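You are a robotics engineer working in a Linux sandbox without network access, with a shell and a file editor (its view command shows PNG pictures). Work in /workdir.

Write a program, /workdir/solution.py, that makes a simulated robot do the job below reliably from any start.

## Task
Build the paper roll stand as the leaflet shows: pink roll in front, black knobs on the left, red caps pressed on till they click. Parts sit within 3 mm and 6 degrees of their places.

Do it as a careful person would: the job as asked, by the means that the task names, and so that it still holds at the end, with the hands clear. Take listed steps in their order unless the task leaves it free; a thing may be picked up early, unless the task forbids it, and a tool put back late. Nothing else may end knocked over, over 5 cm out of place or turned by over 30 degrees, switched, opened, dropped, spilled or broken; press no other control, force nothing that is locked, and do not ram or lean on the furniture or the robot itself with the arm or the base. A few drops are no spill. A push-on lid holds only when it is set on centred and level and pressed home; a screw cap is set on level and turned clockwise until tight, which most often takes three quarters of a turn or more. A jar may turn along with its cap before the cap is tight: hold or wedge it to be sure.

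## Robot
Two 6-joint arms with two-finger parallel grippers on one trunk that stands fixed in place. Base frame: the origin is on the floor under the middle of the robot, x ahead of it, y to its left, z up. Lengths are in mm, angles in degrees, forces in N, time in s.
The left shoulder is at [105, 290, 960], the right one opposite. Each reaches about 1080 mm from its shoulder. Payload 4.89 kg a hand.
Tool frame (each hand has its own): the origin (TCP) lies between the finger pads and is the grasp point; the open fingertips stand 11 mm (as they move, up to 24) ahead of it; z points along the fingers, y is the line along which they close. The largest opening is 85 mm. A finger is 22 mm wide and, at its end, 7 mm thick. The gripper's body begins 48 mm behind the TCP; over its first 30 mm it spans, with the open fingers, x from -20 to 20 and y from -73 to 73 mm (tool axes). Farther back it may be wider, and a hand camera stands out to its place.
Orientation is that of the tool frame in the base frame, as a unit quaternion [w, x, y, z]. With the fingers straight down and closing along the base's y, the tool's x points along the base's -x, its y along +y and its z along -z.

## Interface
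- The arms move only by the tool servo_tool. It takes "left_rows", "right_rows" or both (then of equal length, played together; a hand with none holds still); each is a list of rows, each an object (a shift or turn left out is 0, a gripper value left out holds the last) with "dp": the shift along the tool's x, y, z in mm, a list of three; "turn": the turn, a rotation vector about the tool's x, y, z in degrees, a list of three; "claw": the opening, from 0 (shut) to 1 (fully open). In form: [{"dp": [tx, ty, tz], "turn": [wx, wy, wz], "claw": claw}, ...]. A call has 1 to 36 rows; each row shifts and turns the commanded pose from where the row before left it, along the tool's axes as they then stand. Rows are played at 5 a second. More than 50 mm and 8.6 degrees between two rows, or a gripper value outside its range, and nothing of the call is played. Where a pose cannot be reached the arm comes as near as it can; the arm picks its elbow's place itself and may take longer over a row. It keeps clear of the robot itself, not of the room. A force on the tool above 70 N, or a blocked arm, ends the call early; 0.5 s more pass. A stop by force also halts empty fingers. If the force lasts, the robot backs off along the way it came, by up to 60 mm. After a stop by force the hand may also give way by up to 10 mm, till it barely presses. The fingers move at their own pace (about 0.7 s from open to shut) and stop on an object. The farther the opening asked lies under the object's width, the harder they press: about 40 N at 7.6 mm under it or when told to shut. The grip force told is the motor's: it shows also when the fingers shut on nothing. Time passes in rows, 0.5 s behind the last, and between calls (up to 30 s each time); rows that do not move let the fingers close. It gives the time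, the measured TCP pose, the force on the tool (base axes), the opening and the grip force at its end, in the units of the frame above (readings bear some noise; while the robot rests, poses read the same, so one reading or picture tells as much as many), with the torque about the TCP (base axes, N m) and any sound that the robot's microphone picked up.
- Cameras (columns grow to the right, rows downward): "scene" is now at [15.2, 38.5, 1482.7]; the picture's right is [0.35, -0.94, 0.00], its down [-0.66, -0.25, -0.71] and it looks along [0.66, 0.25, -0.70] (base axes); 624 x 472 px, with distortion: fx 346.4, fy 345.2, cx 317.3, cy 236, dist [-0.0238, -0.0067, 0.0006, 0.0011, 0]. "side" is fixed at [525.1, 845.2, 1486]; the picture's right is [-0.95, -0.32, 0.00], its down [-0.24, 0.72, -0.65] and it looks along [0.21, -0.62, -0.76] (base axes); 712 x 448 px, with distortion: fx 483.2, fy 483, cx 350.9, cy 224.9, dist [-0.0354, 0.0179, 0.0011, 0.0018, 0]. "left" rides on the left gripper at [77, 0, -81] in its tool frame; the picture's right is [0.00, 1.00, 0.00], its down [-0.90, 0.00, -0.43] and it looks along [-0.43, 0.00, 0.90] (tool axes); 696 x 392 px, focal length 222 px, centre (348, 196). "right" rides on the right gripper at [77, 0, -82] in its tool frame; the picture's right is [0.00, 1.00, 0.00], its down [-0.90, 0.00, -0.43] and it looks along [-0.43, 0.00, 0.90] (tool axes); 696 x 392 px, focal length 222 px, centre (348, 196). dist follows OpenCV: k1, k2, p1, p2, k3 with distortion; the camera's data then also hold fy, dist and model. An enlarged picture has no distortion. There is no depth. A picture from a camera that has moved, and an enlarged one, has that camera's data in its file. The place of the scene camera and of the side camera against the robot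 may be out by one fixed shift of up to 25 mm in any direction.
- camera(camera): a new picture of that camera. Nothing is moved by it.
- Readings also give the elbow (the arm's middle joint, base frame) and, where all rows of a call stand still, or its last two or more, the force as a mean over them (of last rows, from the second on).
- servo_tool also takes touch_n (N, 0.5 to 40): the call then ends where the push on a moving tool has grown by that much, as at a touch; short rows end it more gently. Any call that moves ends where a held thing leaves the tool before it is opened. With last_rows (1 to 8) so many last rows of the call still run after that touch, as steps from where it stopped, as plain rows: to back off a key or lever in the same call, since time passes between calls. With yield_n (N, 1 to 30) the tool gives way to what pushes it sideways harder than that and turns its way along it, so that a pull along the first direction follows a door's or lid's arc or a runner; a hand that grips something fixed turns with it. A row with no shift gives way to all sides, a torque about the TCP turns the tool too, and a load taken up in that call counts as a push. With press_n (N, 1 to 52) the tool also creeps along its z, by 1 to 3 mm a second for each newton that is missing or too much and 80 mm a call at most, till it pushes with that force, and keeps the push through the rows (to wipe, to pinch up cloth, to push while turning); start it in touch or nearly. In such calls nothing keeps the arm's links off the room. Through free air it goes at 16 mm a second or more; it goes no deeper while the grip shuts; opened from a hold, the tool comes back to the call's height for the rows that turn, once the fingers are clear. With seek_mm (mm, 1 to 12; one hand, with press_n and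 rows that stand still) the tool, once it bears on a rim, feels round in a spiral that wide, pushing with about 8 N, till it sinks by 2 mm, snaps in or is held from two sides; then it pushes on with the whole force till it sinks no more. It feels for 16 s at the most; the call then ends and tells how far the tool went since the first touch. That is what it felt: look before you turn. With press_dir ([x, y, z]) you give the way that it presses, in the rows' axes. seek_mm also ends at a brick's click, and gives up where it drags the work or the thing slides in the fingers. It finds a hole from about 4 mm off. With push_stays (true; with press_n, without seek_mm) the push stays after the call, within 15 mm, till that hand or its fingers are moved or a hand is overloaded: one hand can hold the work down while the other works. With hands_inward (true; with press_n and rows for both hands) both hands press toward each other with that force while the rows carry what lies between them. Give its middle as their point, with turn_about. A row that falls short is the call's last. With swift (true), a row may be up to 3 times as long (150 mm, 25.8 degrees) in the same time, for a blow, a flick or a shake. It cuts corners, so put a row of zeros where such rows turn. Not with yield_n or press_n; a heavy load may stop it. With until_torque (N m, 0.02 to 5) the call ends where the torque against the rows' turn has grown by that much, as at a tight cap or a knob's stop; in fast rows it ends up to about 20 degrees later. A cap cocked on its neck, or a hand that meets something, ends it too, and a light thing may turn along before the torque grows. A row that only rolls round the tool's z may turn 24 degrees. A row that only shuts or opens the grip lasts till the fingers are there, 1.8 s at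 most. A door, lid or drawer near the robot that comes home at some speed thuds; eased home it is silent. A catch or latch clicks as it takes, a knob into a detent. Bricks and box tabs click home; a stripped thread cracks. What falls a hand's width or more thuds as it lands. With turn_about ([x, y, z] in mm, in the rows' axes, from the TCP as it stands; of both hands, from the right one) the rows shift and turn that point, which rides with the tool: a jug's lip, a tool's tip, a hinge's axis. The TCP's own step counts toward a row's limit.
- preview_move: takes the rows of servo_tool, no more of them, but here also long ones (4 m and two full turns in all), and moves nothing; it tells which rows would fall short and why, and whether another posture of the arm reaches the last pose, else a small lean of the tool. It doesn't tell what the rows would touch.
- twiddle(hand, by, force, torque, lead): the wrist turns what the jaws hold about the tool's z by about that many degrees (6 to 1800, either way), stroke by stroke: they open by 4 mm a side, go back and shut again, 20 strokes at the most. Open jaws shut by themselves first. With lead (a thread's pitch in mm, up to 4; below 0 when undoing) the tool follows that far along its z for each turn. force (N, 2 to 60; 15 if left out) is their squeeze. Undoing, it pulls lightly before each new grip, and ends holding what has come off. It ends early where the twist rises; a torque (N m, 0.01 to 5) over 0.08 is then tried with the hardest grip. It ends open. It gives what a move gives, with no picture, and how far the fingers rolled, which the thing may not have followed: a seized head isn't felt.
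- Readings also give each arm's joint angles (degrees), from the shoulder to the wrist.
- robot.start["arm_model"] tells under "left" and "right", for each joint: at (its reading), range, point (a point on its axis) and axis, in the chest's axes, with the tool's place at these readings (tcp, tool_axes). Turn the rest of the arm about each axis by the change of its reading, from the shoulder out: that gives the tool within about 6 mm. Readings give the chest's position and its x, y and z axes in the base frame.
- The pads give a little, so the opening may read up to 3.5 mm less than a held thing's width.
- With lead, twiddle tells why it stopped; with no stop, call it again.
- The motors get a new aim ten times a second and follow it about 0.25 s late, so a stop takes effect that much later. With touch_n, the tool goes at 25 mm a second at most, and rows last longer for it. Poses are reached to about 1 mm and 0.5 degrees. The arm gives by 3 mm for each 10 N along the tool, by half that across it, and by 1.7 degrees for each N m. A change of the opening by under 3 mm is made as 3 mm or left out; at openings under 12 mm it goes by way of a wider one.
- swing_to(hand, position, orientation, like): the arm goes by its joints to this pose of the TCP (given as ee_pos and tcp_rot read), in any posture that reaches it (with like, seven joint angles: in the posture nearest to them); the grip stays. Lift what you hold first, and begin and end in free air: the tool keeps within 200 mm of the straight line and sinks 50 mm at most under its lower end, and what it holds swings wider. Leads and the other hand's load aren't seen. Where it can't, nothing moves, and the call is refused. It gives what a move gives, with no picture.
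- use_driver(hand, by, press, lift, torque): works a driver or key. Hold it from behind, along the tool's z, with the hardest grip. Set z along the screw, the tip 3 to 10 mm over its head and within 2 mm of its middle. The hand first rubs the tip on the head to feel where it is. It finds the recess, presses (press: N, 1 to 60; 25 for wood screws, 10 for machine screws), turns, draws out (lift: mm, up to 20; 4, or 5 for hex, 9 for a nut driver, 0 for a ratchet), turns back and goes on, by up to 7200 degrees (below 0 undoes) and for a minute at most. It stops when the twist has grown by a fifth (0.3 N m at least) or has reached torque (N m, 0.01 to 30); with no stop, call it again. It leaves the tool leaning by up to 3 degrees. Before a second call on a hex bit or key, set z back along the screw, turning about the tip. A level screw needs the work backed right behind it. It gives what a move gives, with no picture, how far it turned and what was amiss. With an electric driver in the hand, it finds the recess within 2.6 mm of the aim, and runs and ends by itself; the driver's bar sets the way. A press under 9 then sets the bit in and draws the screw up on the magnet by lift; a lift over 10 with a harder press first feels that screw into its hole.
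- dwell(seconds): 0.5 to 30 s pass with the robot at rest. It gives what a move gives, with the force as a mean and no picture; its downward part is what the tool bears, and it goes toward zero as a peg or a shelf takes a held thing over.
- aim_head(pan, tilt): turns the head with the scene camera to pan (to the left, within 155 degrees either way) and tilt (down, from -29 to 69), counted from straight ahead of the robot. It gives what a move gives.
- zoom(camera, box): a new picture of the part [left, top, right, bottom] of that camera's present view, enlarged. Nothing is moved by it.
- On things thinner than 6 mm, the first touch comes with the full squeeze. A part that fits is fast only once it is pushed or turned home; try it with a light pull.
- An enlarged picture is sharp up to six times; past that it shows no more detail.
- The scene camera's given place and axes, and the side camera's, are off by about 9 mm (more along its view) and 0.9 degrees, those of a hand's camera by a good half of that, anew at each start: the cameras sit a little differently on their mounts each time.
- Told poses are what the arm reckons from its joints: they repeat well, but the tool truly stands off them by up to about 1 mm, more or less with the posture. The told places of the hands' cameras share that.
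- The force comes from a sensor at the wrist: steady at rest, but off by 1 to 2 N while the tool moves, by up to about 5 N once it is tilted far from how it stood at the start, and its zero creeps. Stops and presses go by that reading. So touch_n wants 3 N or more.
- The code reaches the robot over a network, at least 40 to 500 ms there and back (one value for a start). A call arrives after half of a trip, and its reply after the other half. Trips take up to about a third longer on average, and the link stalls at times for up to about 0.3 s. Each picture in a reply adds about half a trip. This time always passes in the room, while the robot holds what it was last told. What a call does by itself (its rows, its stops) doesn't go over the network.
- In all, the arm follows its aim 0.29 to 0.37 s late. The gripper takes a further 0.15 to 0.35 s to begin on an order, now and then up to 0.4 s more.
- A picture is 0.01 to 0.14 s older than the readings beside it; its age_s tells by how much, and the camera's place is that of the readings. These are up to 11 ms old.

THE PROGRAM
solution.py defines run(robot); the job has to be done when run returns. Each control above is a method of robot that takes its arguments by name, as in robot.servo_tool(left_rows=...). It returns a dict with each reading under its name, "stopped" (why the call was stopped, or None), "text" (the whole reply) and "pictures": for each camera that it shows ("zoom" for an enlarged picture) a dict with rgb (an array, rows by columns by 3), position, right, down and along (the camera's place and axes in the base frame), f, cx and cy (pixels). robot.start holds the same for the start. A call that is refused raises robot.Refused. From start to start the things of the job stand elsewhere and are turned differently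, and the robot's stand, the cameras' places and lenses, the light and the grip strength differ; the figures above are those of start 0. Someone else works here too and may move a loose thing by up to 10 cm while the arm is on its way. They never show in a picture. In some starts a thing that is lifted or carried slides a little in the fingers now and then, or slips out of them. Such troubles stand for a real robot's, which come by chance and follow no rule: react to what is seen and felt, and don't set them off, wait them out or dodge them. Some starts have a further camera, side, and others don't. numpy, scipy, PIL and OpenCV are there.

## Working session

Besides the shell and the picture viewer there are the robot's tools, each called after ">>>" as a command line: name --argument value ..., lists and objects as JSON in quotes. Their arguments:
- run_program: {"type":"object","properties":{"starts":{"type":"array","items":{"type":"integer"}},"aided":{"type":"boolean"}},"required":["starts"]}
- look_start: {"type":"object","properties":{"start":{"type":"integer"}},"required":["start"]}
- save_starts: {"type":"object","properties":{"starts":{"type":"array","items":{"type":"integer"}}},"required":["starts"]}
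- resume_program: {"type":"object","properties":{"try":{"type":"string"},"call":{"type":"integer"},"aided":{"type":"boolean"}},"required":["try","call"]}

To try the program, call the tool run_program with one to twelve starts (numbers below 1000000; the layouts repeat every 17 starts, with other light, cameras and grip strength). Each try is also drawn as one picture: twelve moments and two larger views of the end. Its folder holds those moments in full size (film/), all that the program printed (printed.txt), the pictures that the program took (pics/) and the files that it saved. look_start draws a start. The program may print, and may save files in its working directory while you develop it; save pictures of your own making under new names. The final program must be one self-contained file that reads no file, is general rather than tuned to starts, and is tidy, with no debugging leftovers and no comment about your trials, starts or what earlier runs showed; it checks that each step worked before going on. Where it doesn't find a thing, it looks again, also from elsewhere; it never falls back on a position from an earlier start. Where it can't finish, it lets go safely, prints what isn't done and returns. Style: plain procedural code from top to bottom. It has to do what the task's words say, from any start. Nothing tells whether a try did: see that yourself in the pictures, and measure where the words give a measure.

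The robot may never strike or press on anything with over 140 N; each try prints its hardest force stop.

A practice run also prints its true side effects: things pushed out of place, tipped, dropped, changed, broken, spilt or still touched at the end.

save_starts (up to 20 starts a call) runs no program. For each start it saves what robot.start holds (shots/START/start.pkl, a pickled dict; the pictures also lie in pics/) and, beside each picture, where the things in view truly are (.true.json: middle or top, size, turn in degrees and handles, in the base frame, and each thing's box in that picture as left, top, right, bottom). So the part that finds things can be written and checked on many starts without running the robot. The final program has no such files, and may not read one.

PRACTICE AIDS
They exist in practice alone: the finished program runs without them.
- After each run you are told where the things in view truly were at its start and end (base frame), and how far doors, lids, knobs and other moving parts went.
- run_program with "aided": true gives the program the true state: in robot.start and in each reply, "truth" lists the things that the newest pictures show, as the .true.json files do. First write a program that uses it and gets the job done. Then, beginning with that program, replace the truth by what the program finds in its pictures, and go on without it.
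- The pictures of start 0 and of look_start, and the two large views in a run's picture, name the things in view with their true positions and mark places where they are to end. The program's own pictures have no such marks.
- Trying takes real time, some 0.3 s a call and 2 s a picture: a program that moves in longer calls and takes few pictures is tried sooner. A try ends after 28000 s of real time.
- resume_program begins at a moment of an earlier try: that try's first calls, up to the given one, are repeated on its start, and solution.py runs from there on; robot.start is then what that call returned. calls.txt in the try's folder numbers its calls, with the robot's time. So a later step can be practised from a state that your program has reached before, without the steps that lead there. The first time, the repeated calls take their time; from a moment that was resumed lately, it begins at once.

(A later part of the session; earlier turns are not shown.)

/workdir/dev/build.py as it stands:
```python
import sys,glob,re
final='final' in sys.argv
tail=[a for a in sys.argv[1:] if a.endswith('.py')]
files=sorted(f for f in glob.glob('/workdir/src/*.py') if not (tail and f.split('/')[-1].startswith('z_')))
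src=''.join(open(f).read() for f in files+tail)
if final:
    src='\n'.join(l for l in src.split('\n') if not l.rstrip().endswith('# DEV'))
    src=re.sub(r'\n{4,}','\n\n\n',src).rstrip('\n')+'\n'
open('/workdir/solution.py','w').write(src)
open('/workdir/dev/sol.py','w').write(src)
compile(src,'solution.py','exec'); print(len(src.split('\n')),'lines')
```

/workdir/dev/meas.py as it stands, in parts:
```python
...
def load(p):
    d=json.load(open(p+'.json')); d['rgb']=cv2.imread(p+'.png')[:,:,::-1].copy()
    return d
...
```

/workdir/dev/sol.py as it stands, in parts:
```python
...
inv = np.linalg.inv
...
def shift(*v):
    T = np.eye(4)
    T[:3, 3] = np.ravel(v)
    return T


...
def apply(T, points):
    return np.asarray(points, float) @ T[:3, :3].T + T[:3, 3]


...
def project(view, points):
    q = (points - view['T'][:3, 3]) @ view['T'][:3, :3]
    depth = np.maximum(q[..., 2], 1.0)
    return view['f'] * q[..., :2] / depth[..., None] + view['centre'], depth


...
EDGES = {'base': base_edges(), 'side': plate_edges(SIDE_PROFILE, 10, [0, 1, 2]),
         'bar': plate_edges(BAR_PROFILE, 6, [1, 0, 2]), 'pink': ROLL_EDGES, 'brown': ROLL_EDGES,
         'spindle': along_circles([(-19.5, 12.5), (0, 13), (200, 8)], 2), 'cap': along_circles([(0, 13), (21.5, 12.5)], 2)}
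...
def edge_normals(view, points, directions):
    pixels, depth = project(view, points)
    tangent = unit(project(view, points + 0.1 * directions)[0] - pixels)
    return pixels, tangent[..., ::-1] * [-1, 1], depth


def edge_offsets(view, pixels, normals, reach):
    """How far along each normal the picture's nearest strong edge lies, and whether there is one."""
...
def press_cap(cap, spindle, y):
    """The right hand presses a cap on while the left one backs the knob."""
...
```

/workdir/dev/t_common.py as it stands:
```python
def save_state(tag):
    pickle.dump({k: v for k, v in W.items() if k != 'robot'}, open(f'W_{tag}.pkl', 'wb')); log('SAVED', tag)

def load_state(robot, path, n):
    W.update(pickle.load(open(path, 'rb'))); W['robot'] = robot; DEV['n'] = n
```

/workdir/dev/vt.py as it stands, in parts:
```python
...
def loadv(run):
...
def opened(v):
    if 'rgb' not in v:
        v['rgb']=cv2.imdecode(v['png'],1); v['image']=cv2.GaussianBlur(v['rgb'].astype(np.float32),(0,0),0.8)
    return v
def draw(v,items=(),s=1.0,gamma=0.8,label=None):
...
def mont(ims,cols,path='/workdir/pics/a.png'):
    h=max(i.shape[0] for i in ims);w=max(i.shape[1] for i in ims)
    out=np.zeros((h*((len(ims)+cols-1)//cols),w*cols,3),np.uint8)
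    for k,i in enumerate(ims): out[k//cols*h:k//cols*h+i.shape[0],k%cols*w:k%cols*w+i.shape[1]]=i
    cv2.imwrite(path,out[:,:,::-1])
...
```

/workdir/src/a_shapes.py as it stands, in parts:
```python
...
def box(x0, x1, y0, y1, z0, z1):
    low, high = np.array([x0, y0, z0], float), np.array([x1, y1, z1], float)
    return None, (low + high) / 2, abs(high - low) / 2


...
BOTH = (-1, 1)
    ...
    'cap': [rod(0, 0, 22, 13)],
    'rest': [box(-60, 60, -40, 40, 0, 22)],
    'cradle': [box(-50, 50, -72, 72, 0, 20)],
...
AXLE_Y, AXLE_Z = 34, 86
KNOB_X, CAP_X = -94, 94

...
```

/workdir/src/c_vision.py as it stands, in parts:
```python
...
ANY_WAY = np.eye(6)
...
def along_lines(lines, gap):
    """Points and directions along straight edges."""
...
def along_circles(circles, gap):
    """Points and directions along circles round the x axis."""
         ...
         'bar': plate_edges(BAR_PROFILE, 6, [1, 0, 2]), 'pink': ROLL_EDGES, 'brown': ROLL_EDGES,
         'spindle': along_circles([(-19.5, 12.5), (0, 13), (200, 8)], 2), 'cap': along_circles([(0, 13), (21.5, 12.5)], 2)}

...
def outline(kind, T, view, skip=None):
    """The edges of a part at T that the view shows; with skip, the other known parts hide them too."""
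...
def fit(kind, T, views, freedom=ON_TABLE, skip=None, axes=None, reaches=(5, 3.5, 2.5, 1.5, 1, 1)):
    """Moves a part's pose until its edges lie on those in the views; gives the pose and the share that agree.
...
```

>>> resume_program --try "013_start17" --call 194

```text
start 17: the program crashed; ended at 433 s after 5 calls; force stops 0; side effects: none; picture: runs/014_start17/film.png
truly, at the start (base frame, mm): roll stand base middle [820.0, 215.0, 752.0], turned -91.0 degrees; slotted side middle [798.0, 38.0, 787.0], turned -98.0 degrees; notched bar middle [661.0, 184.0, 751.0], turned -91.0 degrees; slotted side middle [732.0, -10.0, 787.0], turned -90.0 degrees; notched bar middle [692.0, 220.0, 751.0], turned -90.0 degrees; pink bag paper roll middle [880.0, 499.0, 775.0], turned -114.0 degrees; spindle middle [652.0, 503.0, 762.0], turned 9.0 degrees; brown bag paper roll middle [849.0, 431.0, 775.0], turned -114.0 degrees; spindle middle [699.0, 511.0, 762.0], turned -170.0 degrees; spindle cap middle [680.0, -65.0, 751.0], turned -75.0 degrees; spindle cap middle [860.0, -48.0, 751.0], turned 64.0 degrees; spindle rest middle [675.0, 507.0, 751.0], turned 10.0 degrees; blue sleeve middle [667.0, -245.0, 774.0], turned -90.0 degrees; pink sleeve middle [755.0, -245.0, 774.0], turned -90.0 degrees; plain tube middle [667.0, -330.0, 787.0], turned -90.0 degrees
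truly, at the end (base frame, mm): roll stand base middle [820.0, 215.0, 752.0], turned -91.0 degrees; slotted side middle [822.0, 298.0, 797.0], turned -91.0 degrees; notched bar middle [892.0, 214.0, 786.0], turned -91.0 degrees; slotted side middle [819.0, 132.0, 797.0], turned -91.0 degrees; notched bar middle [750.0, 216.0, 786.0], turned -91.0 degrees; pink bag paper roll middle [787.0, 213.0, 824.0], turned 179.0 degrees; spindle middle [787.0, 220.0, 826.0], turned 179.0 degrees; brown bag paper roll middle [879.0, 18.0, 766.0], turned -90.0 degrees; spindle middle [730.0, 19.0, 759.0], turned 73.0 degrees; spindle cap middle [680.0, -65.0, 751.0], turned -75.0 degrees; spindle cap middle [860.0, -48.0, 751.0], turned 64.0 degrees; roll cradle middle [865.0, 465.0, 750.0], turned -114.0 degrees; green sleeve middle [843.0, -245.0, 774.0], turned -90.0 degrees; pink sleeve middle [755.0, -245.0, 774.0], turned -90.0 degrees; spindle rest middle [675.0, 507.0, 751.0], turned 10.0 degrees; blue sleeve middle [667.0, -245.0, 774.0], turned -90.0 degrees
Traceback (most recent call last):
  File "solution.py", line 1504, in run
    press_cap('cap 1', 'spindle 2', -34); save_state('d')
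    ~~~~~~~~~^^^^^^^^^^^^^^^^^^^^^^^^^^^
  File "solution.py", line 1438, in press_cap
    goal = pick_up(hand, cap, lambda: choose_grip(hand, cap, cap_grips(), goals, [spindle], starts()))
  File "solution.py", line 1111, in pick_up
    raise Trouble(f'the fingers met something on their way to {name}')
<run_path>.Trouble: the fingers met something on their way to cap 1
```

View /workdir/runs/014_start17/film.png

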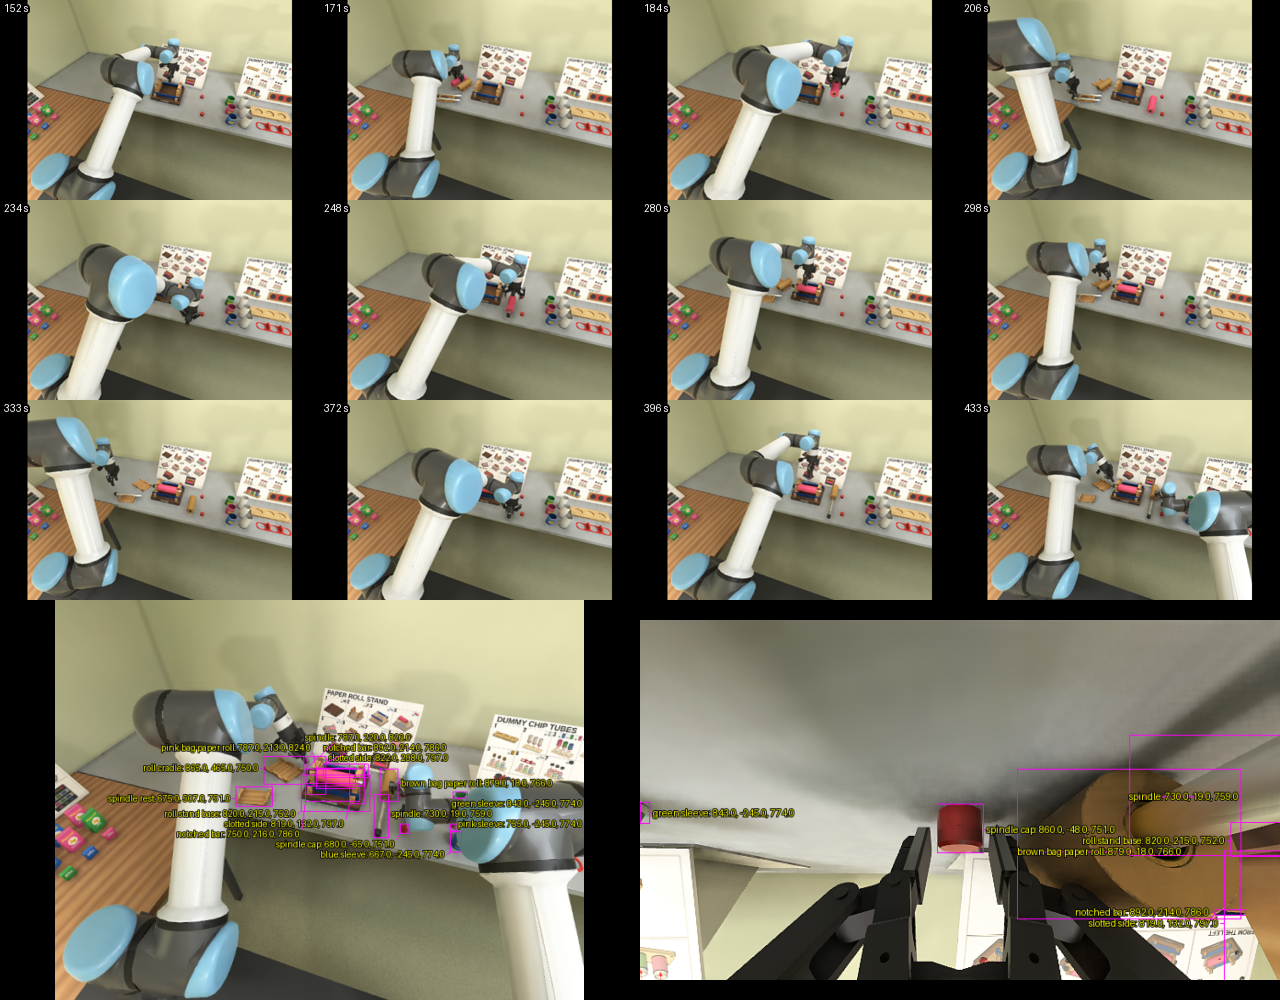

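```bash
cd /workdir && cat runs/014_start17/log.txt | cut -c1-260 | tail -50; diff <(cut -d' ' -f1,2,4 runs/013_start17/calls.txt) <(cut -d' ' -f1,2,4 runs/014_start17/calls.txt) | head -20; wc -l runs/014_start17/calls.txt
```

```text
[421|194] grip cap 1 260 1.34 [28.81  0.    6.88] z [ 0.64  0.   -0.77] room 5.81 4.81
[427|197] track cap 1 [ 0.   -0.79 -1.73] [2.99 0.   0.  ] 0.66 view 0
[433|199]     right {'touch_n': 6} [854.4 -48.6 772.3] F [ 0.8 -2.1  1.1] w 35.9 stopped in row 9 (right hand): the force on the tool changed by as much as was asked
126,129c126,129
< 126 273.6 servo_tool
< 127 275.5 servo_tool
< 128 277.8 servo_tool
< 129 279.8 servo_tool
---
> 126 273.5 servo_tool
> 127 275.4 servo_tool
> 128 277.7 servo_tool
> 129 279.7 servo_tool
131,134c131,134
< 131 282.9 servo_tool
< 132 284.5 servo_tool
< 133 286.5 servo_tool
< 134 288.1 servo_tool
---
> 131 282.8 servo_tool
> 132 284.4 servo_tool
> 133 286.4 servo_tool
> 134 288.0 servo_tool
199 runs/014_start17/calls.txt
```

```bash
cd /workdir && cat > dev/t_cap.py <<'E'
def run(robot):
    load_state(robot, '/workdir/runs/013_start17/W_cp.pkl', 134)
    try:
        press_cap('cap 1', 'spindle 2', -34); save_state('d')
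    finally:
        pass
E
python dev/build.py dev/t_common.py dev/t_cap.py
```

```text
1507 lines
```

>>> resume_program --try "013_start17" --call 134

```text
start 17: the program ran to its end; ended at 379 s after 51 calls; force stops 0; side effects: none; picture: runs/015_start17/film.png
truly, at the start (base frame, mm): roll stand base middle [820.0, 215.0, 752.0], turned -91.0 degrees; slotted side middle [798.0, 38.0, 787.0], turned -98.0 degrees; notched bar middle [661.0, 184.0, 751.0], turned -91.0 degrees; slotted side middle [732.0, -10.0, 787.0], turned -90.0 degrees; notched bar middle [692.0, 220.0, 751.0], turned -90.0 degrees; pink bag paper roll middle [880.0, 499.0, 775.0], turned -114.0 degrees; spindle middle [652.0, 503.0, 762.0], turned 9.0 degrees; brown bag paper roll middle [849.0, 431.0, 775.0], turned -114.0 degrees; spindle middle [699.0, 511.0, 762.0], turned -170.0 degrees; spindle cap middle [680.0, -65.0, 751.0], turned -75.0 degrees; spindle cap middle [860.0, -48.0, 751.0], turned 64.0 degrees; spindle rest middle [675.0, 507.0, 751.0], turned 10.0 degrees; blue sleeve middle [667.0, -245.0, 774.0], turned -90.0 degrees; pink sleeve middle [755.0, -245.0, 774.0], turned -90.0 degrees; plain tube middle [667.0, -330.0, 787.0], turned -90.0 degrees
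truly, at the end (base frame, mm): roll stand base middle [821.0, 216.0, 752.0], turned -91.0 degrees; slotted side middle [822.0, 299.0, 797.0], turned -91.0 degrees; notched bar middle [892.0, 215.0, 786.0], turned -91.0 degrees; slotted side middle [820.0, 132.0, 797.0], turned -91.0 degrees; notched bar middle [750.0, 217.0, 786.0], turned -91.0 degrees; pink bag paper roll middle [787.0, 218.0, 824.0], turned 179.0 degrees; spindle middle [787.0, 218.0, 826.0], turned -1.0 degrees; brown bag paper roll middle [849.0, 431.0, 775.0], turned -114.0 degrees; spindle middle [699.0, 511.0, 762.0], turned -170.0 degrees; spindle cap middle [680.0, -65.0, 751.0], turned -75.0 degrees; spindle cap middle [786.0, 108.0, 826.0], turned -1.0 degrees; roll cradle middle [865.0, 465.0, 750.0], turned -114.0 degrees; spindle rest middle [675.0, 507.0, 751.0], turned 10.0 degrees; paper roll stand leaflet middle [1077.0, 161.0, 873.0], turned -96.0 degrees; pink sleeve middle [755.0, -245.0, 774.0], turned -90.0 degrees; green sleeve middle [843.0, -245.0, 774.0], turned -90.0 degrees
```

```bash
cd /workdir && cat runs/015_start17/log.txt | cut -c1-260 | tail -70
```

```text
[305|141] lifted cap 1 F [ 0.6 -1.2  0.3] [0.1, 0.03, 0.09]
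[315|145] track base [ 0.53 -0.44  0.  ] [ 0.   0.  -0.1] 0.88 view 1
[315|146] in hand cap 1 [-0.29 -0.   -1.84] [ 0.    1.45 -0.  ] 0.91 view 2
[315|146] track spindle 2 [ -6.3  -16.17  -6.66] [0. 0. 0.] 0.67 view 2
[322|149]     left {} [790.1 352.2 841.1] F [ 0.3  1.  -0.7] w 0.0 
[322|149] press [16.49  0.29  0.66] F [0.1 0.1 0. ] L [0.1 0.  0. ] [ 0.29  0.41 -0.4 ] 26.0
[323|150]     left {} [790.1 352.2 841.1] F [ 0.3  1.4 -0.2] w 0.0 
[323|150] press [14.69  0.45  0.36] F [-0.3   0.09  0.5 ] L [0.1 0.  0. ] [-0.11  0.4   0.1 ] 26.0
[325|151]     left {} [790.1 352.2 841.1] F [ 0.2  1.4 -0.5] w 0.0 
[325|151] press [13.   -0.08  0.46] F [-0.01  0.4   0.1 ] L [0.1 0.  0. ] [-0.11  0.3  -0.2 ] 26.0
[326|152]     left {} [790.1 352.3 841.1] F [-0.5  1.5 -0.2] w 0.0 
[326|152] press [11.89  0.59  0.56] F [0.29 0.51 1.1 ] L [0. 0. 0.] [-0.19 -0.4   0.1 ] 26.0
[328|153]     left {} [790.1 352.6 841.2] F [ 0.1  2.5 -0.2] w 0.0 
[328|153] press [10.69  0.14  1.2 ] F [1.88 0.84 1.1 ] L [-0.3  -0.01  0.1 ] [-1.2   0.17  0.1 ] 26.0
[330|154]     left {} [790.2 353.  840. ] F [0.1 2.2 0.3] w 0.0 
[330|154] press [8.98 0.36 1.05] F [0.6  0.01 3.1 ] L [-0.7   0.08 -1.1 ] [-0.9   0.18  0.6 ] 26.0
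[331|155]     left {} [789.4 352.  841.1] F [-0.1  3.5 -0.2] w 0.0 
[331|155] press [8.17 0.54 0.95] F [ 1.31 -0.27  2.9 ] L [ 0.32 -0.69  0.  ] [-2.2  -0.05  0.1 ] 26.0
[333|156]     left {} [790.4 352.2 841.1] F [0.1 0.5 0.1] w 0.0 
[333|156] press [6.09 0.56 1.36] F [ 0.1 -0.1  0.8] L [0.09 0.3  0.  ] [0.8  0.22 0.4 ] 26.0
[334|157]     left {} [790.3 352.2 841.2] F [0.2 0.4 0.6] w 0.0 
[334|157] press [4.68 0.29 1.02] F [1.27 1.53 2.6 ] L [0.1 0.2 0.1] [0.89 0.32 0.9 ] 26.0
[336|158]     left {} [790.3 352.3 841.2] F [-0.3  0.9  0.4] w 0.0 
[336|158] press [3.08 0.55 1.22] F [1.19 0.33 2.5 ] L [-0.   0.2  0.1] [ 0.4  -0.19  0.7 ] 26.0
[337|159]     left {} [790.8 353.  841.2] F [0.2 3.  0.3] w 0.0 
[337|159] press [2.49 0.67 1.05] F [ 3.61 -0.42  1.7 ] L [-0.72  0.68  0.1 ] [-1.71  0.26  0.6 ] 26.0
[339|160]     left {} [790.3 353.2 841.3] F [0.7 4.9 0.3] w 0.0 
[339|160] press [2.18 0.86 1.05] F [ 4.41 -0.4   1.7 ] L [-0.9   0.18  0.2 ] [-3.62  0.72  0.6 ] 26.0
[341|161]     left {} [790.3 353.3 841.3] F [0.3 6.9 1.1] w 0.0 
[341|161] press [1.68 1.05 1.15] F [ 7.12 -0.64  1.4 ] L [-1.    0.18  0.2 ] [-5.61  0.28  1.4 ] 26.0
[342|162]     left {} [789.7 353.6 841.3] F [ 1.7 10.3  1.1] w 0.0 
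[342|162] press [1.38 1.17 1.31] F [10.42 -0.57  1.3 ] L [-1.29 -0.43  0.2 ] [-9.04  1.6   1.4 ] 26.0
[344|163]     left {} [789.6 353.9 841.3] F [ 1.2 12.7  0.8] w 0.0 
[344|163] press [0.59 1.11 1.26] F [13.31 -0.41  1.4 ] L [-1.59 -0.54  0.2 ] [-11.43   1.05   1.1 ] 26.0
[345|164]     left {} [789.8 353.8 841.4] F [ 0.2 15.8  0.2] w 0.0 
[345|164] press [0.49 1.1  1.36] F [15.13 -1.07  1.3 ] L [-1.49 -0.33  0.3 ] [-14.5   -0.02   0.5 ] 26.0
[347|165]     left {} [790.2 353.9 841.4] F [ 0.  18.6  0.2] w 0.0 heard: snap
[347|165] press [-0.62  1.4   1.58] F [18.59 -3.99  1.8 ] L [-1.6   0.06  0.3 ] [-17.3   -0.28   0.5 ] 26.0
[349|166]     left {} [790.2 354.1 841.5] F [ 0.3 21.4  1.8] w 0.0 
[349|166] press [-0.62  1.4   1.58] F [21.21 -4.63  3.1 ] L [-1.8   0.06  0.4 ] [-20.1   -0.04   2.1 ] 26.0
[350|167]     left {} [790.4 354.1 841.6] F [-0.4 24.4  1.8] w 0.0 
[350|167] press [-0.72  1.4   1.58] F [25.6  -4.24  2.9 ] L [-1.81  0.26  0.5 ] [-23.09  -0.81   2.1 ] 26.0
[352|168]     left {} [790.3 354.2 841.6] F [ 0.9 27.2  0.8] w 0.0 
[352|168] press [-1.    1.44  1.45] F [29.27 -7.56  2.9 ] L [-1.9   0.16  0.5 ] [-25.92   0.43   1.1 ] 26.0
[353|169]     left {} [790.3 354.3 841.6] F [ 0.3 29.6  2.9] w 0.0 
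[353|169] press [-1.19  1.33  1.55] F [31.47 -7.41  3.2 ] L [-2.    0.16  0.5 ] [-28.3   -0.22   3.2 ] 26.0
[355|170]     left {} [790.4 354.1 841.7] F [ 1.1 34.4  2.3] w 0.0 
[355|170] press [-1.18  1.37  1.47] F [34.57 -7.44  2.7 ] L [-1.81  0.26  0.6 ] [-33.12   0.47   2.6 ] 26.0
[356|171]     left {} [790.3 354.  841.7] F [ 1.3 38.1  3.4] w 0.0 
[356|171] press [-2.18  1.47  1.05] F [38.2  -8.86  3.6 ] L [-1.7   0.16  0.6 ] [-36.82   0.59   3.7 ] 26.0
[358|172]     left {} [790.3 353.9 841.8] F [ 1.3 40.2  3.1] w 0.0 
[358|172] press [-2.47  1.57  1.1 ] F [39.5  -8.43  2.2 ] L [-1.6   0.16  0.7 ] [-38.92   0.54   3.4 ] 26.0
[360|173]     left {} [790.5 353.8 841.7] F [-0.3 42.1  5.2] w 0.0 
[360|173] press [-3.06  1.51  1.08] F [40.89 -8.    1.9 ] L [-1.51  0.37  0.6 ] [-40.79  -1.1    5.5 ] 26.0
[361|174]     left {} [789.9 351.5 841.6] F [ 1.  39.4  4.7] w 0.0 
[361|174] press [-5.98  1.71  1.51] F [38.81 -9.15  2.2 ] L [ 0.8  -0.18  0.5 ] [-38.11   0.26   5.  ] 26.0
[363|175]     left {} [789.9 351.3 841.6] F [ 0.9 38.8  4.9] w 0.0 
[363|175] press [-6.47  1.49  1.21] F [40.81 -9.1   3.5 ] L [ 1.   -0.18  0.5 ] [-37.51   0.17   5.2 ] 26.0
[364|176]     left {} [790.  351.6 841.6] F [ 0.2 37.1  5.1] w 0.0 
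[364|176] press [-7.47  1.47  1.31] F [41.51 -8.89  3.8 ] L [ 0.7  -0.08  0.5 ] [-35.8   -0.49   5.4 ] 25.6
[366|177]     left {} [790.2 351.7 841.5] F [-0.4 35.9  7.5] w 0.0 
[366|177] press [-7.98  1.55  1.45] F [43.6  -8.54  4.1 ] L [0.6  0.11 0.4 ] [-34.58  -1.06   7.8 ] 25.6
[367|178]     left {} [790.3 351.8 841.5] F [ 0.6 34.2  7.8] w 0.0 
[367|178] press [-8.37  1.58  1.68] F [ 47.37 -11.56   4.2 ] L [0.5  0.21 0.4 ] [-32.91  -0.03   8.1 ] 25.6
[369|179]     left {} [790.3 351.9 841.5] F [ 0.8 34.2  8.2] w 0.0 
[369|179] press [-8.57  1.83  1.68] F [ 49.45 -10.81   3.7 ] L [0.4  0.21 0.4 ] [-32.91   0.17   8.5 ] 25.6
[371|180]     left {} [790.1 352.  841.4] F [ 2.4 34.   9.3] w 0.0 
[371|180] press [-8.88  2.8   1.59] F [53.4  -8.62  3.9 ] L [0.3  0.01 0.3 ] [-32.75   1.78   9.6 ] 26.0
[373|182]     left {} [790.5 354.2 840.4] F [-0.1  0.7  0.1] w 0.0 
[379|185] SAVED d
```

```bash
cd /workdir && cat > dev/v.py <<'E'
import sys; sys.path.insert(0,'/workdir/dev')
from vt import *
L=loadv(sys.argv[1]); ids=[int(a) for a in sys.argv[2].split(',')]; cols=int(sys.argv[3]) if len(sys.argv)>3 else 2
s=float(sys.argv[4]) if len(sys.argv)>4 else 1
names=sys.argv[5].split(',') if len(sys.argv)>5 else []
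def items(v):
    w=L[min(v['id']+1,len(L)-1)] if 'next' in names else v
    return [(p['kind'],p['T']) for n,p in w['parts'].items() if n in names or 'all' in names and p['kind'] in EDGES]
mont([draw(L[i],items(L[i]),s*696/L[i]['size'][0]) for i in ids],cols)
E
python dev/v.py 015 0,1,2,3 2; head -8 runs/015_start17/log.txt | cut -c1-220
```

```text
[288|134] grip cap 1 260 1.34 [28.81  0.    6.88] z [ 0.64  0.   -0.77] room 5.81 4.81
[294|137] track cap 1 [ 0.   -0.77 -1.51] [2.99 0.   0.  ] 0.64 view 0
[300|139]     right {'touch_n': 6} [854.2 -48.3 768.6] F [ 0.4 -1.4  1.4] w 35.5 
[303|140] closed 26.0 F [ 0.  -1.2  1.2] 44.1
[305|141] lifted cap 1 F [ 0.6 -1.2  0.3] [0.1, 0.03, 0.09]
[315|145] track base [ 0.53 -0.44  0.  ] [ 0.   0.  -0.1] 0.88 view 1
[315|146] in hand cap 1 [-0.29 -0.   -1.84] [ 0.    1.45 -0.  ] 0.91 view 2
[315|146] track spindle 2 [ -6.3  -16.17  -6.66] [0. 0. 0.] 0.67 view 2
```

View /workdir/pics/a.png

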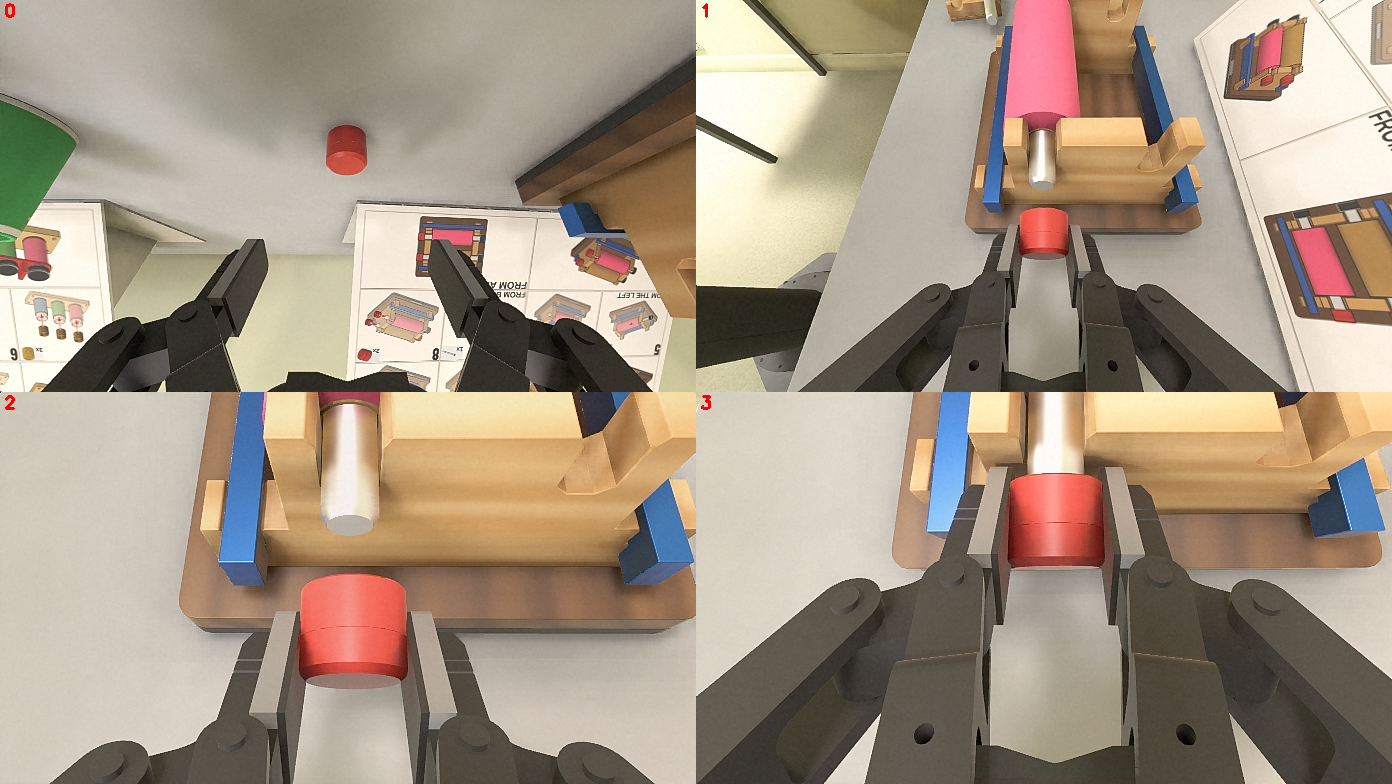

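```bash
cd /workdir && cat > dev/m7.py <<'E'
import sys; sys.path.insert(0,'/workdir/dev')
from vt import *
from scipy.optimize import minimize
L=loadv('015'); v=opened(L[2]); P=L[3]['parts']; B=P['base']['T']
def circ(T,x,r,n=90,a0=0,a1=360):
    a=np.radians(np.linspace(a0,a1,n)); return apply(T,np.c_[np.full(n,x),r*np.cos(a),r*np.sin(a)]), np.c_[0*a,-np.sin(a),np.cos(a)]@T[:3,:3].T
S=B@shift(0,-34,86)
s=4; x0,y0=270,0
im=cv2.resize(v['rgb'][y0:y0+310,x0:x0+170],None,fx=s,fy=s,interpolation=cv2.INTER_CUBIC); im0=im.copy()
def dots(Pp,col):
    for u in project(v,Pp)[0]: cv2.circle(im,tuple(np.round((((u-[x0,y0])+.5)*s-.5)*8).astype(int)),8,col,-1,cv2.LINE_AA,3)
def fitc(T,x,r,free,a0=0,a1=360,it=6):
    p=np.array([x,r,0,0.])
    def pts(p): return circ(T@shift(0,p[2],p[3]),p[0],p[1],60,a0,a1)
    for k in range(it):
        Pp,D=pts(p); px,n,d=edge_normals(v,Pp,D); off,f=edge_offsets(v,px,n,[6,4,3,2,2,2][k])
        J=np.array([((project(v,pts(p+np.eye(4)[i]*.01)[0])[0]-px)*n).sum(1)*100 for i in free]).T
        w=f/(1+(off/2)**2)
        p[free]+=np.linalg.lstsq(J*w[:,None],off*w,rcond=None)[0]
    print(p,f.mean(),np.std(off[f])); dots(pts(p)[0],(0,255,0)); return p
fitc(S,108,5.5,[0,1,2])
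for x in (104,): dots(circ(S,x,8,40,0,180)[0],(0,0,255))
C=v['tool']@inv(L[3]['tool'])@P['cap 1']['T']
dots(circ(C,0,13,40,0,180)[0],(0,0,255))
fitc(C,22,11,[0,1],10,170)
fitc(C,19.5,13,[0],20,160)
fitc(C,12,13,[0],20,160)
mont([im0,im],2)
E
python dev/m7.py
```

```text
[107.57   6.19   0.29   0.  ] 1.0 0.20068154603228558
[21.2  10.56  0.    0.  ] 1.0 0.21865891534522006
[19.29 13.    0.    0.  ] 0.9166666666666666 0.48637194433649117
[11.88 13.    0.    0.  ] 0.9333333333333333 0.5134164827488048
```

View /workdir/pics/a.png

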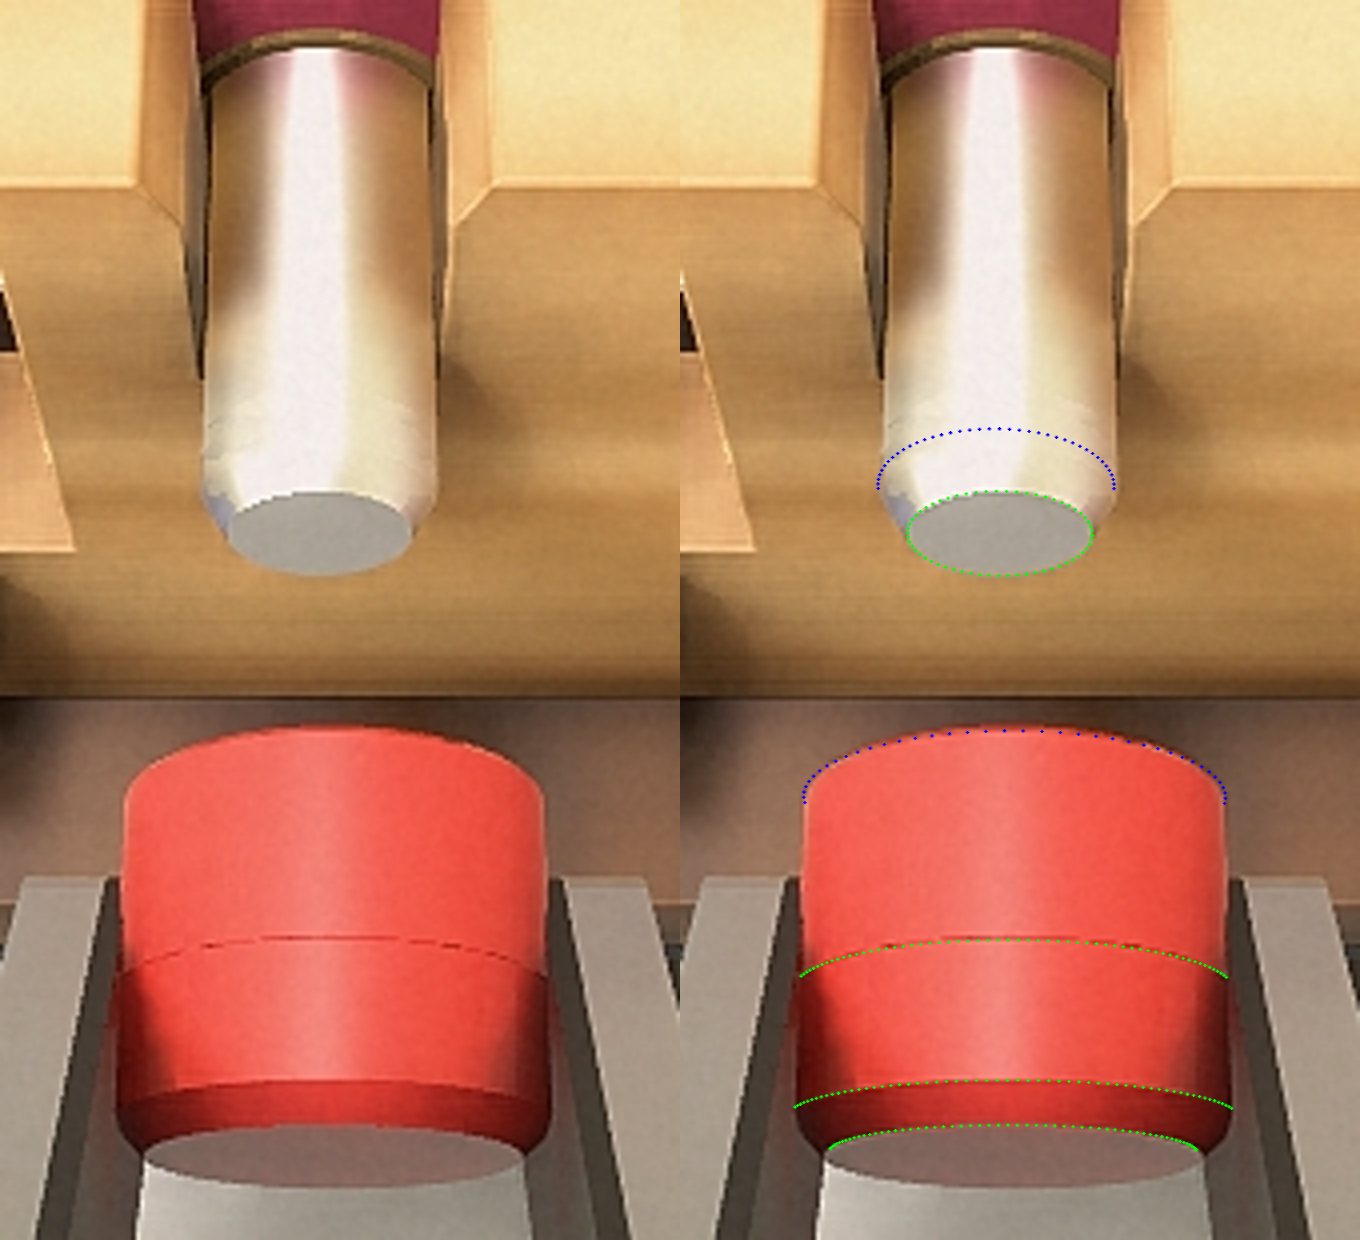

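```bash
cd /workdir && python dev/v.py 013 16,17,18,22 2 1
```

```text
(no output)
```

View /workdir/pics/a.png

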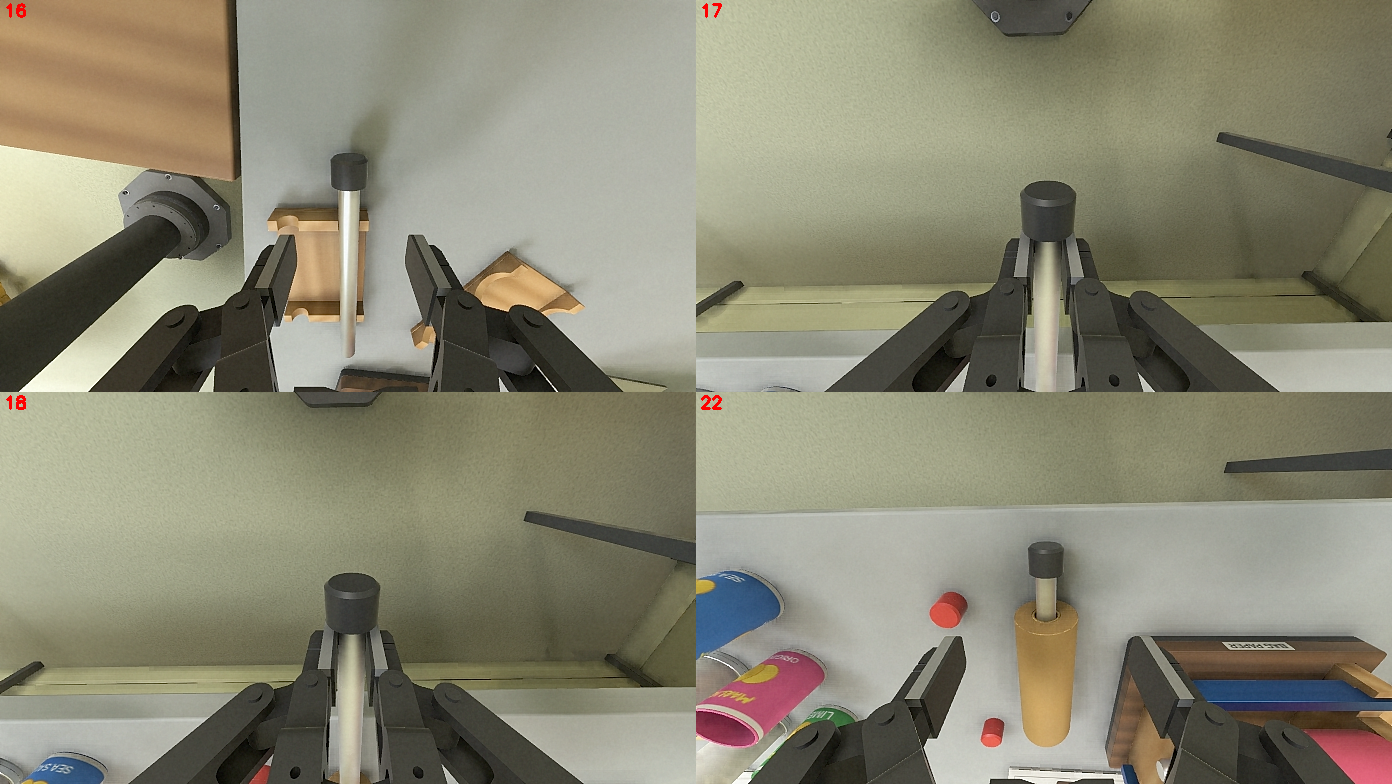

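```bash
cd /workdir && ls pics | head -40; ls runs/002_start0/pics runs/003_start0/pics | head -40
```

```text
a.png
b.png
c.png
leaf.png
scenes0.png
scenes1.png
scenes2.png
runs/002_start0/pics:
000_left.json
000_left.png
000_right.json
000_right.png
000_scene.json
000_scene.png
000_side.json
000_side.png
001_zoom.json
001_zoom.png
002_zoom.json
002_zoom.png
003_zoom.json
003_zoom.png
004_zoom.json
004_zoom.png
005_zoom.json
005_zoom.png
006_zoom.json
006_zoom.png
007_zoom.json
007_zoom.png
008_zoom.json
008_zoom.png
009_zoom.json
009_zoom.png
010_zoom.json
010_zoom.png
011_zoom.json
011_zoom.png

runs/003_start0/pics:
000_left.json
000_left.png
000_right.json
000_right.png
000_scene.json
000_scene.png
000_side.json
```

View /workdir/pics/leaf.png

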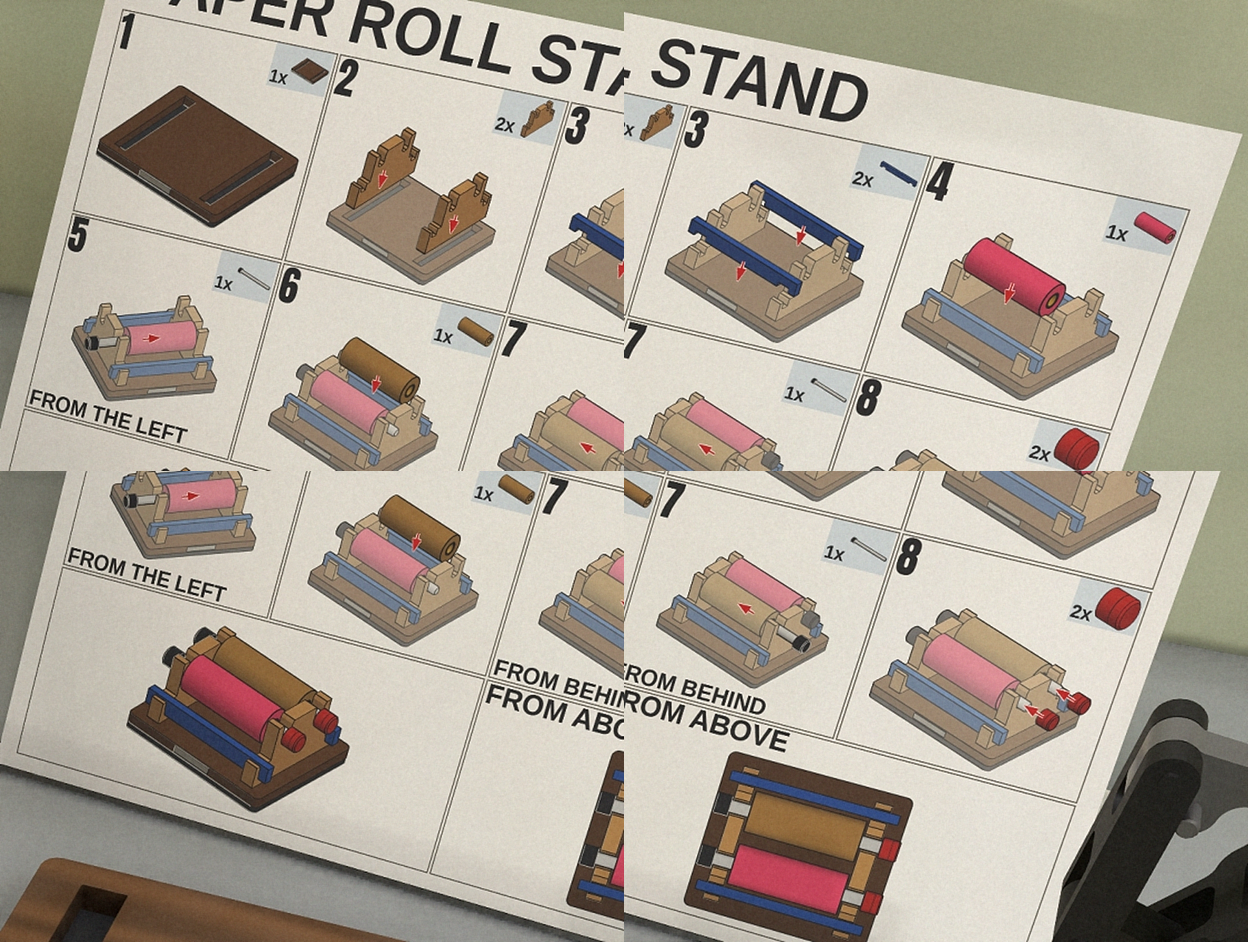

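```bash
cd /workdir && python - <<'E'
import re
def sub(path, old, new, count=1):
    s=open(path).read(); assert old in s, (path, old); open(path,'w').write(s.replace(old,new,count))
sub('src/a_shapes.py',"""    'rest': [box(-60, 60, -40, 40, 0, 22)],""","""    'rest': [box(-60, 60, -40, 40, 0, 6)] + [box(48 * s, 60 * s, -40, 40, 0, 22) for s in BOTH],""")
sub('src/a_shapes.py',"KNOB_X, CAP_X = -94, 94","KNOB_X, CAP_X = -95, 95")
sub('src/c_vision.py',"""         'spindle': along_circles([(-19.5, 12.5), (0, 13), (200, 8)], 2), 'cap': along_circles([(0, 13), (21.5, 12.5)], 2)}""",
"""         'spindle': along_circles([(-20, 10.6), (-17.7, 13), (0, 13), (198.5, 8), (202, 6.2)], 2),
         'cap': along_circles([(0, 13), (19.6, 13), (21.8, 10.6)], 2)}""")
E
python dev/build.py dev/t_common.py && cat > dev/m8.py <<'E'
import sys; sys.path.insert(0,'/workdir/dev')
from vt import *
L=loadv('013'); v=opened(L[16]); P=L[17]['parts']
def crop(v,x0,y0,w,h,s,pts):
    im=cv2.resize((255*(opened(v)['rgb'][y0:y0+h,x0:x0+w]/255)**.7).astype(np.uint8),None,fx=s,fy=s,interpolation=cv2.INTER_CUBIC)
    for u in project(v,pts)[0]: cv2.circle(im,tuple(np.round((((u-[x0,y0])+.5)*s-.5)*8).astype(int)),8,(0,255,0),-1,cv2.LINE_AA,3)
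    return im
R=P['rest']['T']
lines=[((x*s,-40,z),(x*s,40,z)) for s in BOTH for x in (48,60) for z in (22,)]+[((-48,40*s,6),(48,40*s,6)) for s in BOTH]
T=v['parts']['spindle 1']['T']; T,a=fit('spindle',T,[v]); print(a)
a=crop(v,250,140,160,230,3.5,np.vstack([apply(R,along_lines(lines,4)[0]),outline('spindle',T,v)[0]]))
v=opened(L[17]); T,ag=fit('spindle',P['spindle 1']['T'],[v],ANY_WAY); print(ag)
b=crop(v,310,170,80,110,7,outline('spindle',T,v)[0])
mont([a,b],2)
E
python dev/m8.py
```

```text
1502 lines
0.7177033492822966
0.8195488721804511
```

View /workdir/pics/a.png

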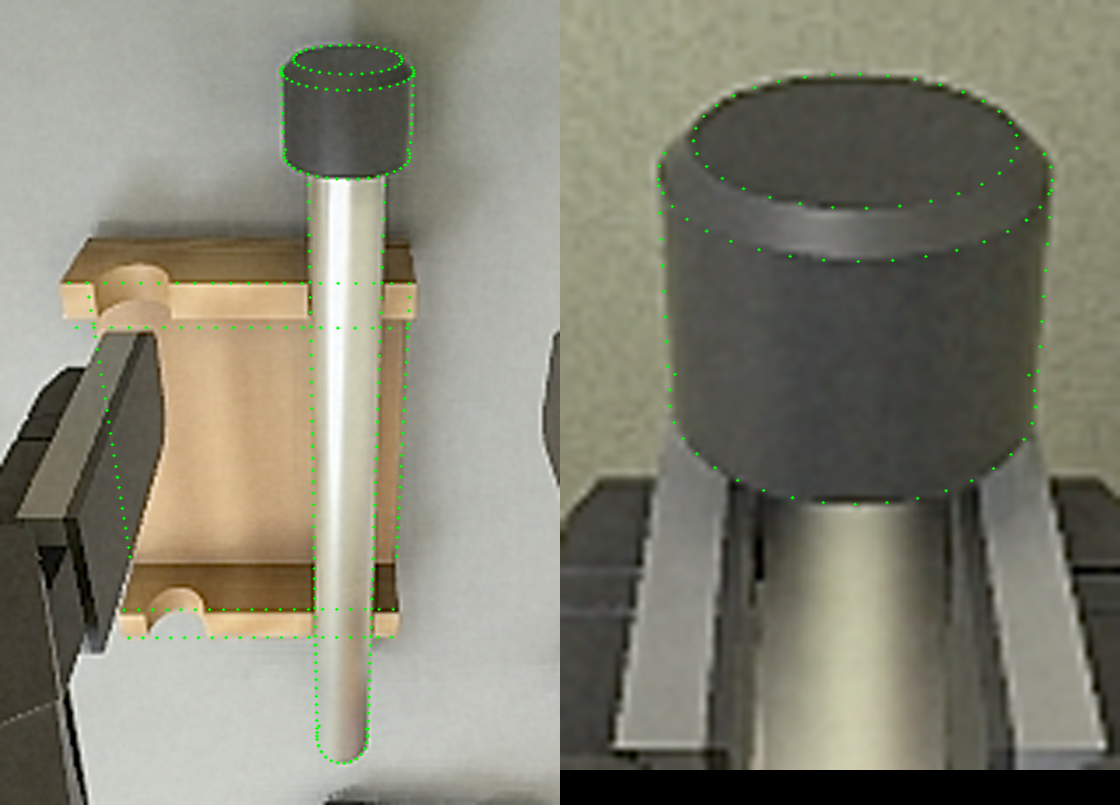

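```bash
cd /workdir && ls shots | tr '\n' ' '; python - <<'E'
import pickle,json,glob
s=pickle.load(open('/workdir/shots/0/start.pkl','rb'))
print(s['arm_model']['left']['range'], s['arm_model']['left']['at'])
print(glob.glob('/workdir/shots/0/pics/*'))
t=json.load(open(glob.glob('/workdir/shots/0/pics/*scene.true.json')[0]))
print(str(t)[:500])
E
```

```text
0 1 10 11 12 13 14 15 16 2 3 4 5 6 7 8 9 [[-170.0, 170.0], [-95.0, 112.0], [0.0, 0.0], [2.0, 164.0], [-66.0, 273.0], [-170.0, 170.0], [-175.0, 175.0]] [-19.19, -7.43, 0.0, 107.24, 99.83, 90.01, -19.26]
['/workdir/shots/0/pics/000_scene.png', '/workdir/shots/0/pics/000_left.json', '/workdir/shots/0/pics/000_left.png', '/workdir/shots/0/pics/000_side.true.json', '/workdir/shots/0/pics/000_scene.json', '/workdir/shots/0/pics/000_scene.true.json', '/workdir/shots/0/pics/000_right.true.json', '/workdir/shots/0/pics/000_right.png', '/workdir/shots/0/pics/000_left.true.json', '/workdir/shots/0/pics/000_side.json', '/workdir/shots/0/pics/000_right.json', '/workdir/shots/0/pics/000_side.png']
{'time_s': 0.0, 'things': [{'name': 'roll stand base', 'centre': [820.0, 215.0, 752.0], 'size': [230.0, 200.0, 24.0], 'yaw': -91.0, 'tilt': 0, 'foot_top_z': [740.0, 764.0], 'box': [319, 190, 407, 251]}, {'name': 'slotted side', 'centre': [798.0, 38.0, 787.0], 'size': [20.0, 170.0, 95.0], 'yaw': -98.0, 'tilt': 0, 'foot_top_z': [740.0, 835.0], 'box': [406, 204, 434, 259]}, {'name': 'notched bar', 'centre': [661.0, 184.0, 751.0], 'size': [212.0, 12.0, 22.0], 'yaw': -91.0, 'tilt': 0, 'foot_top_z': [
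```

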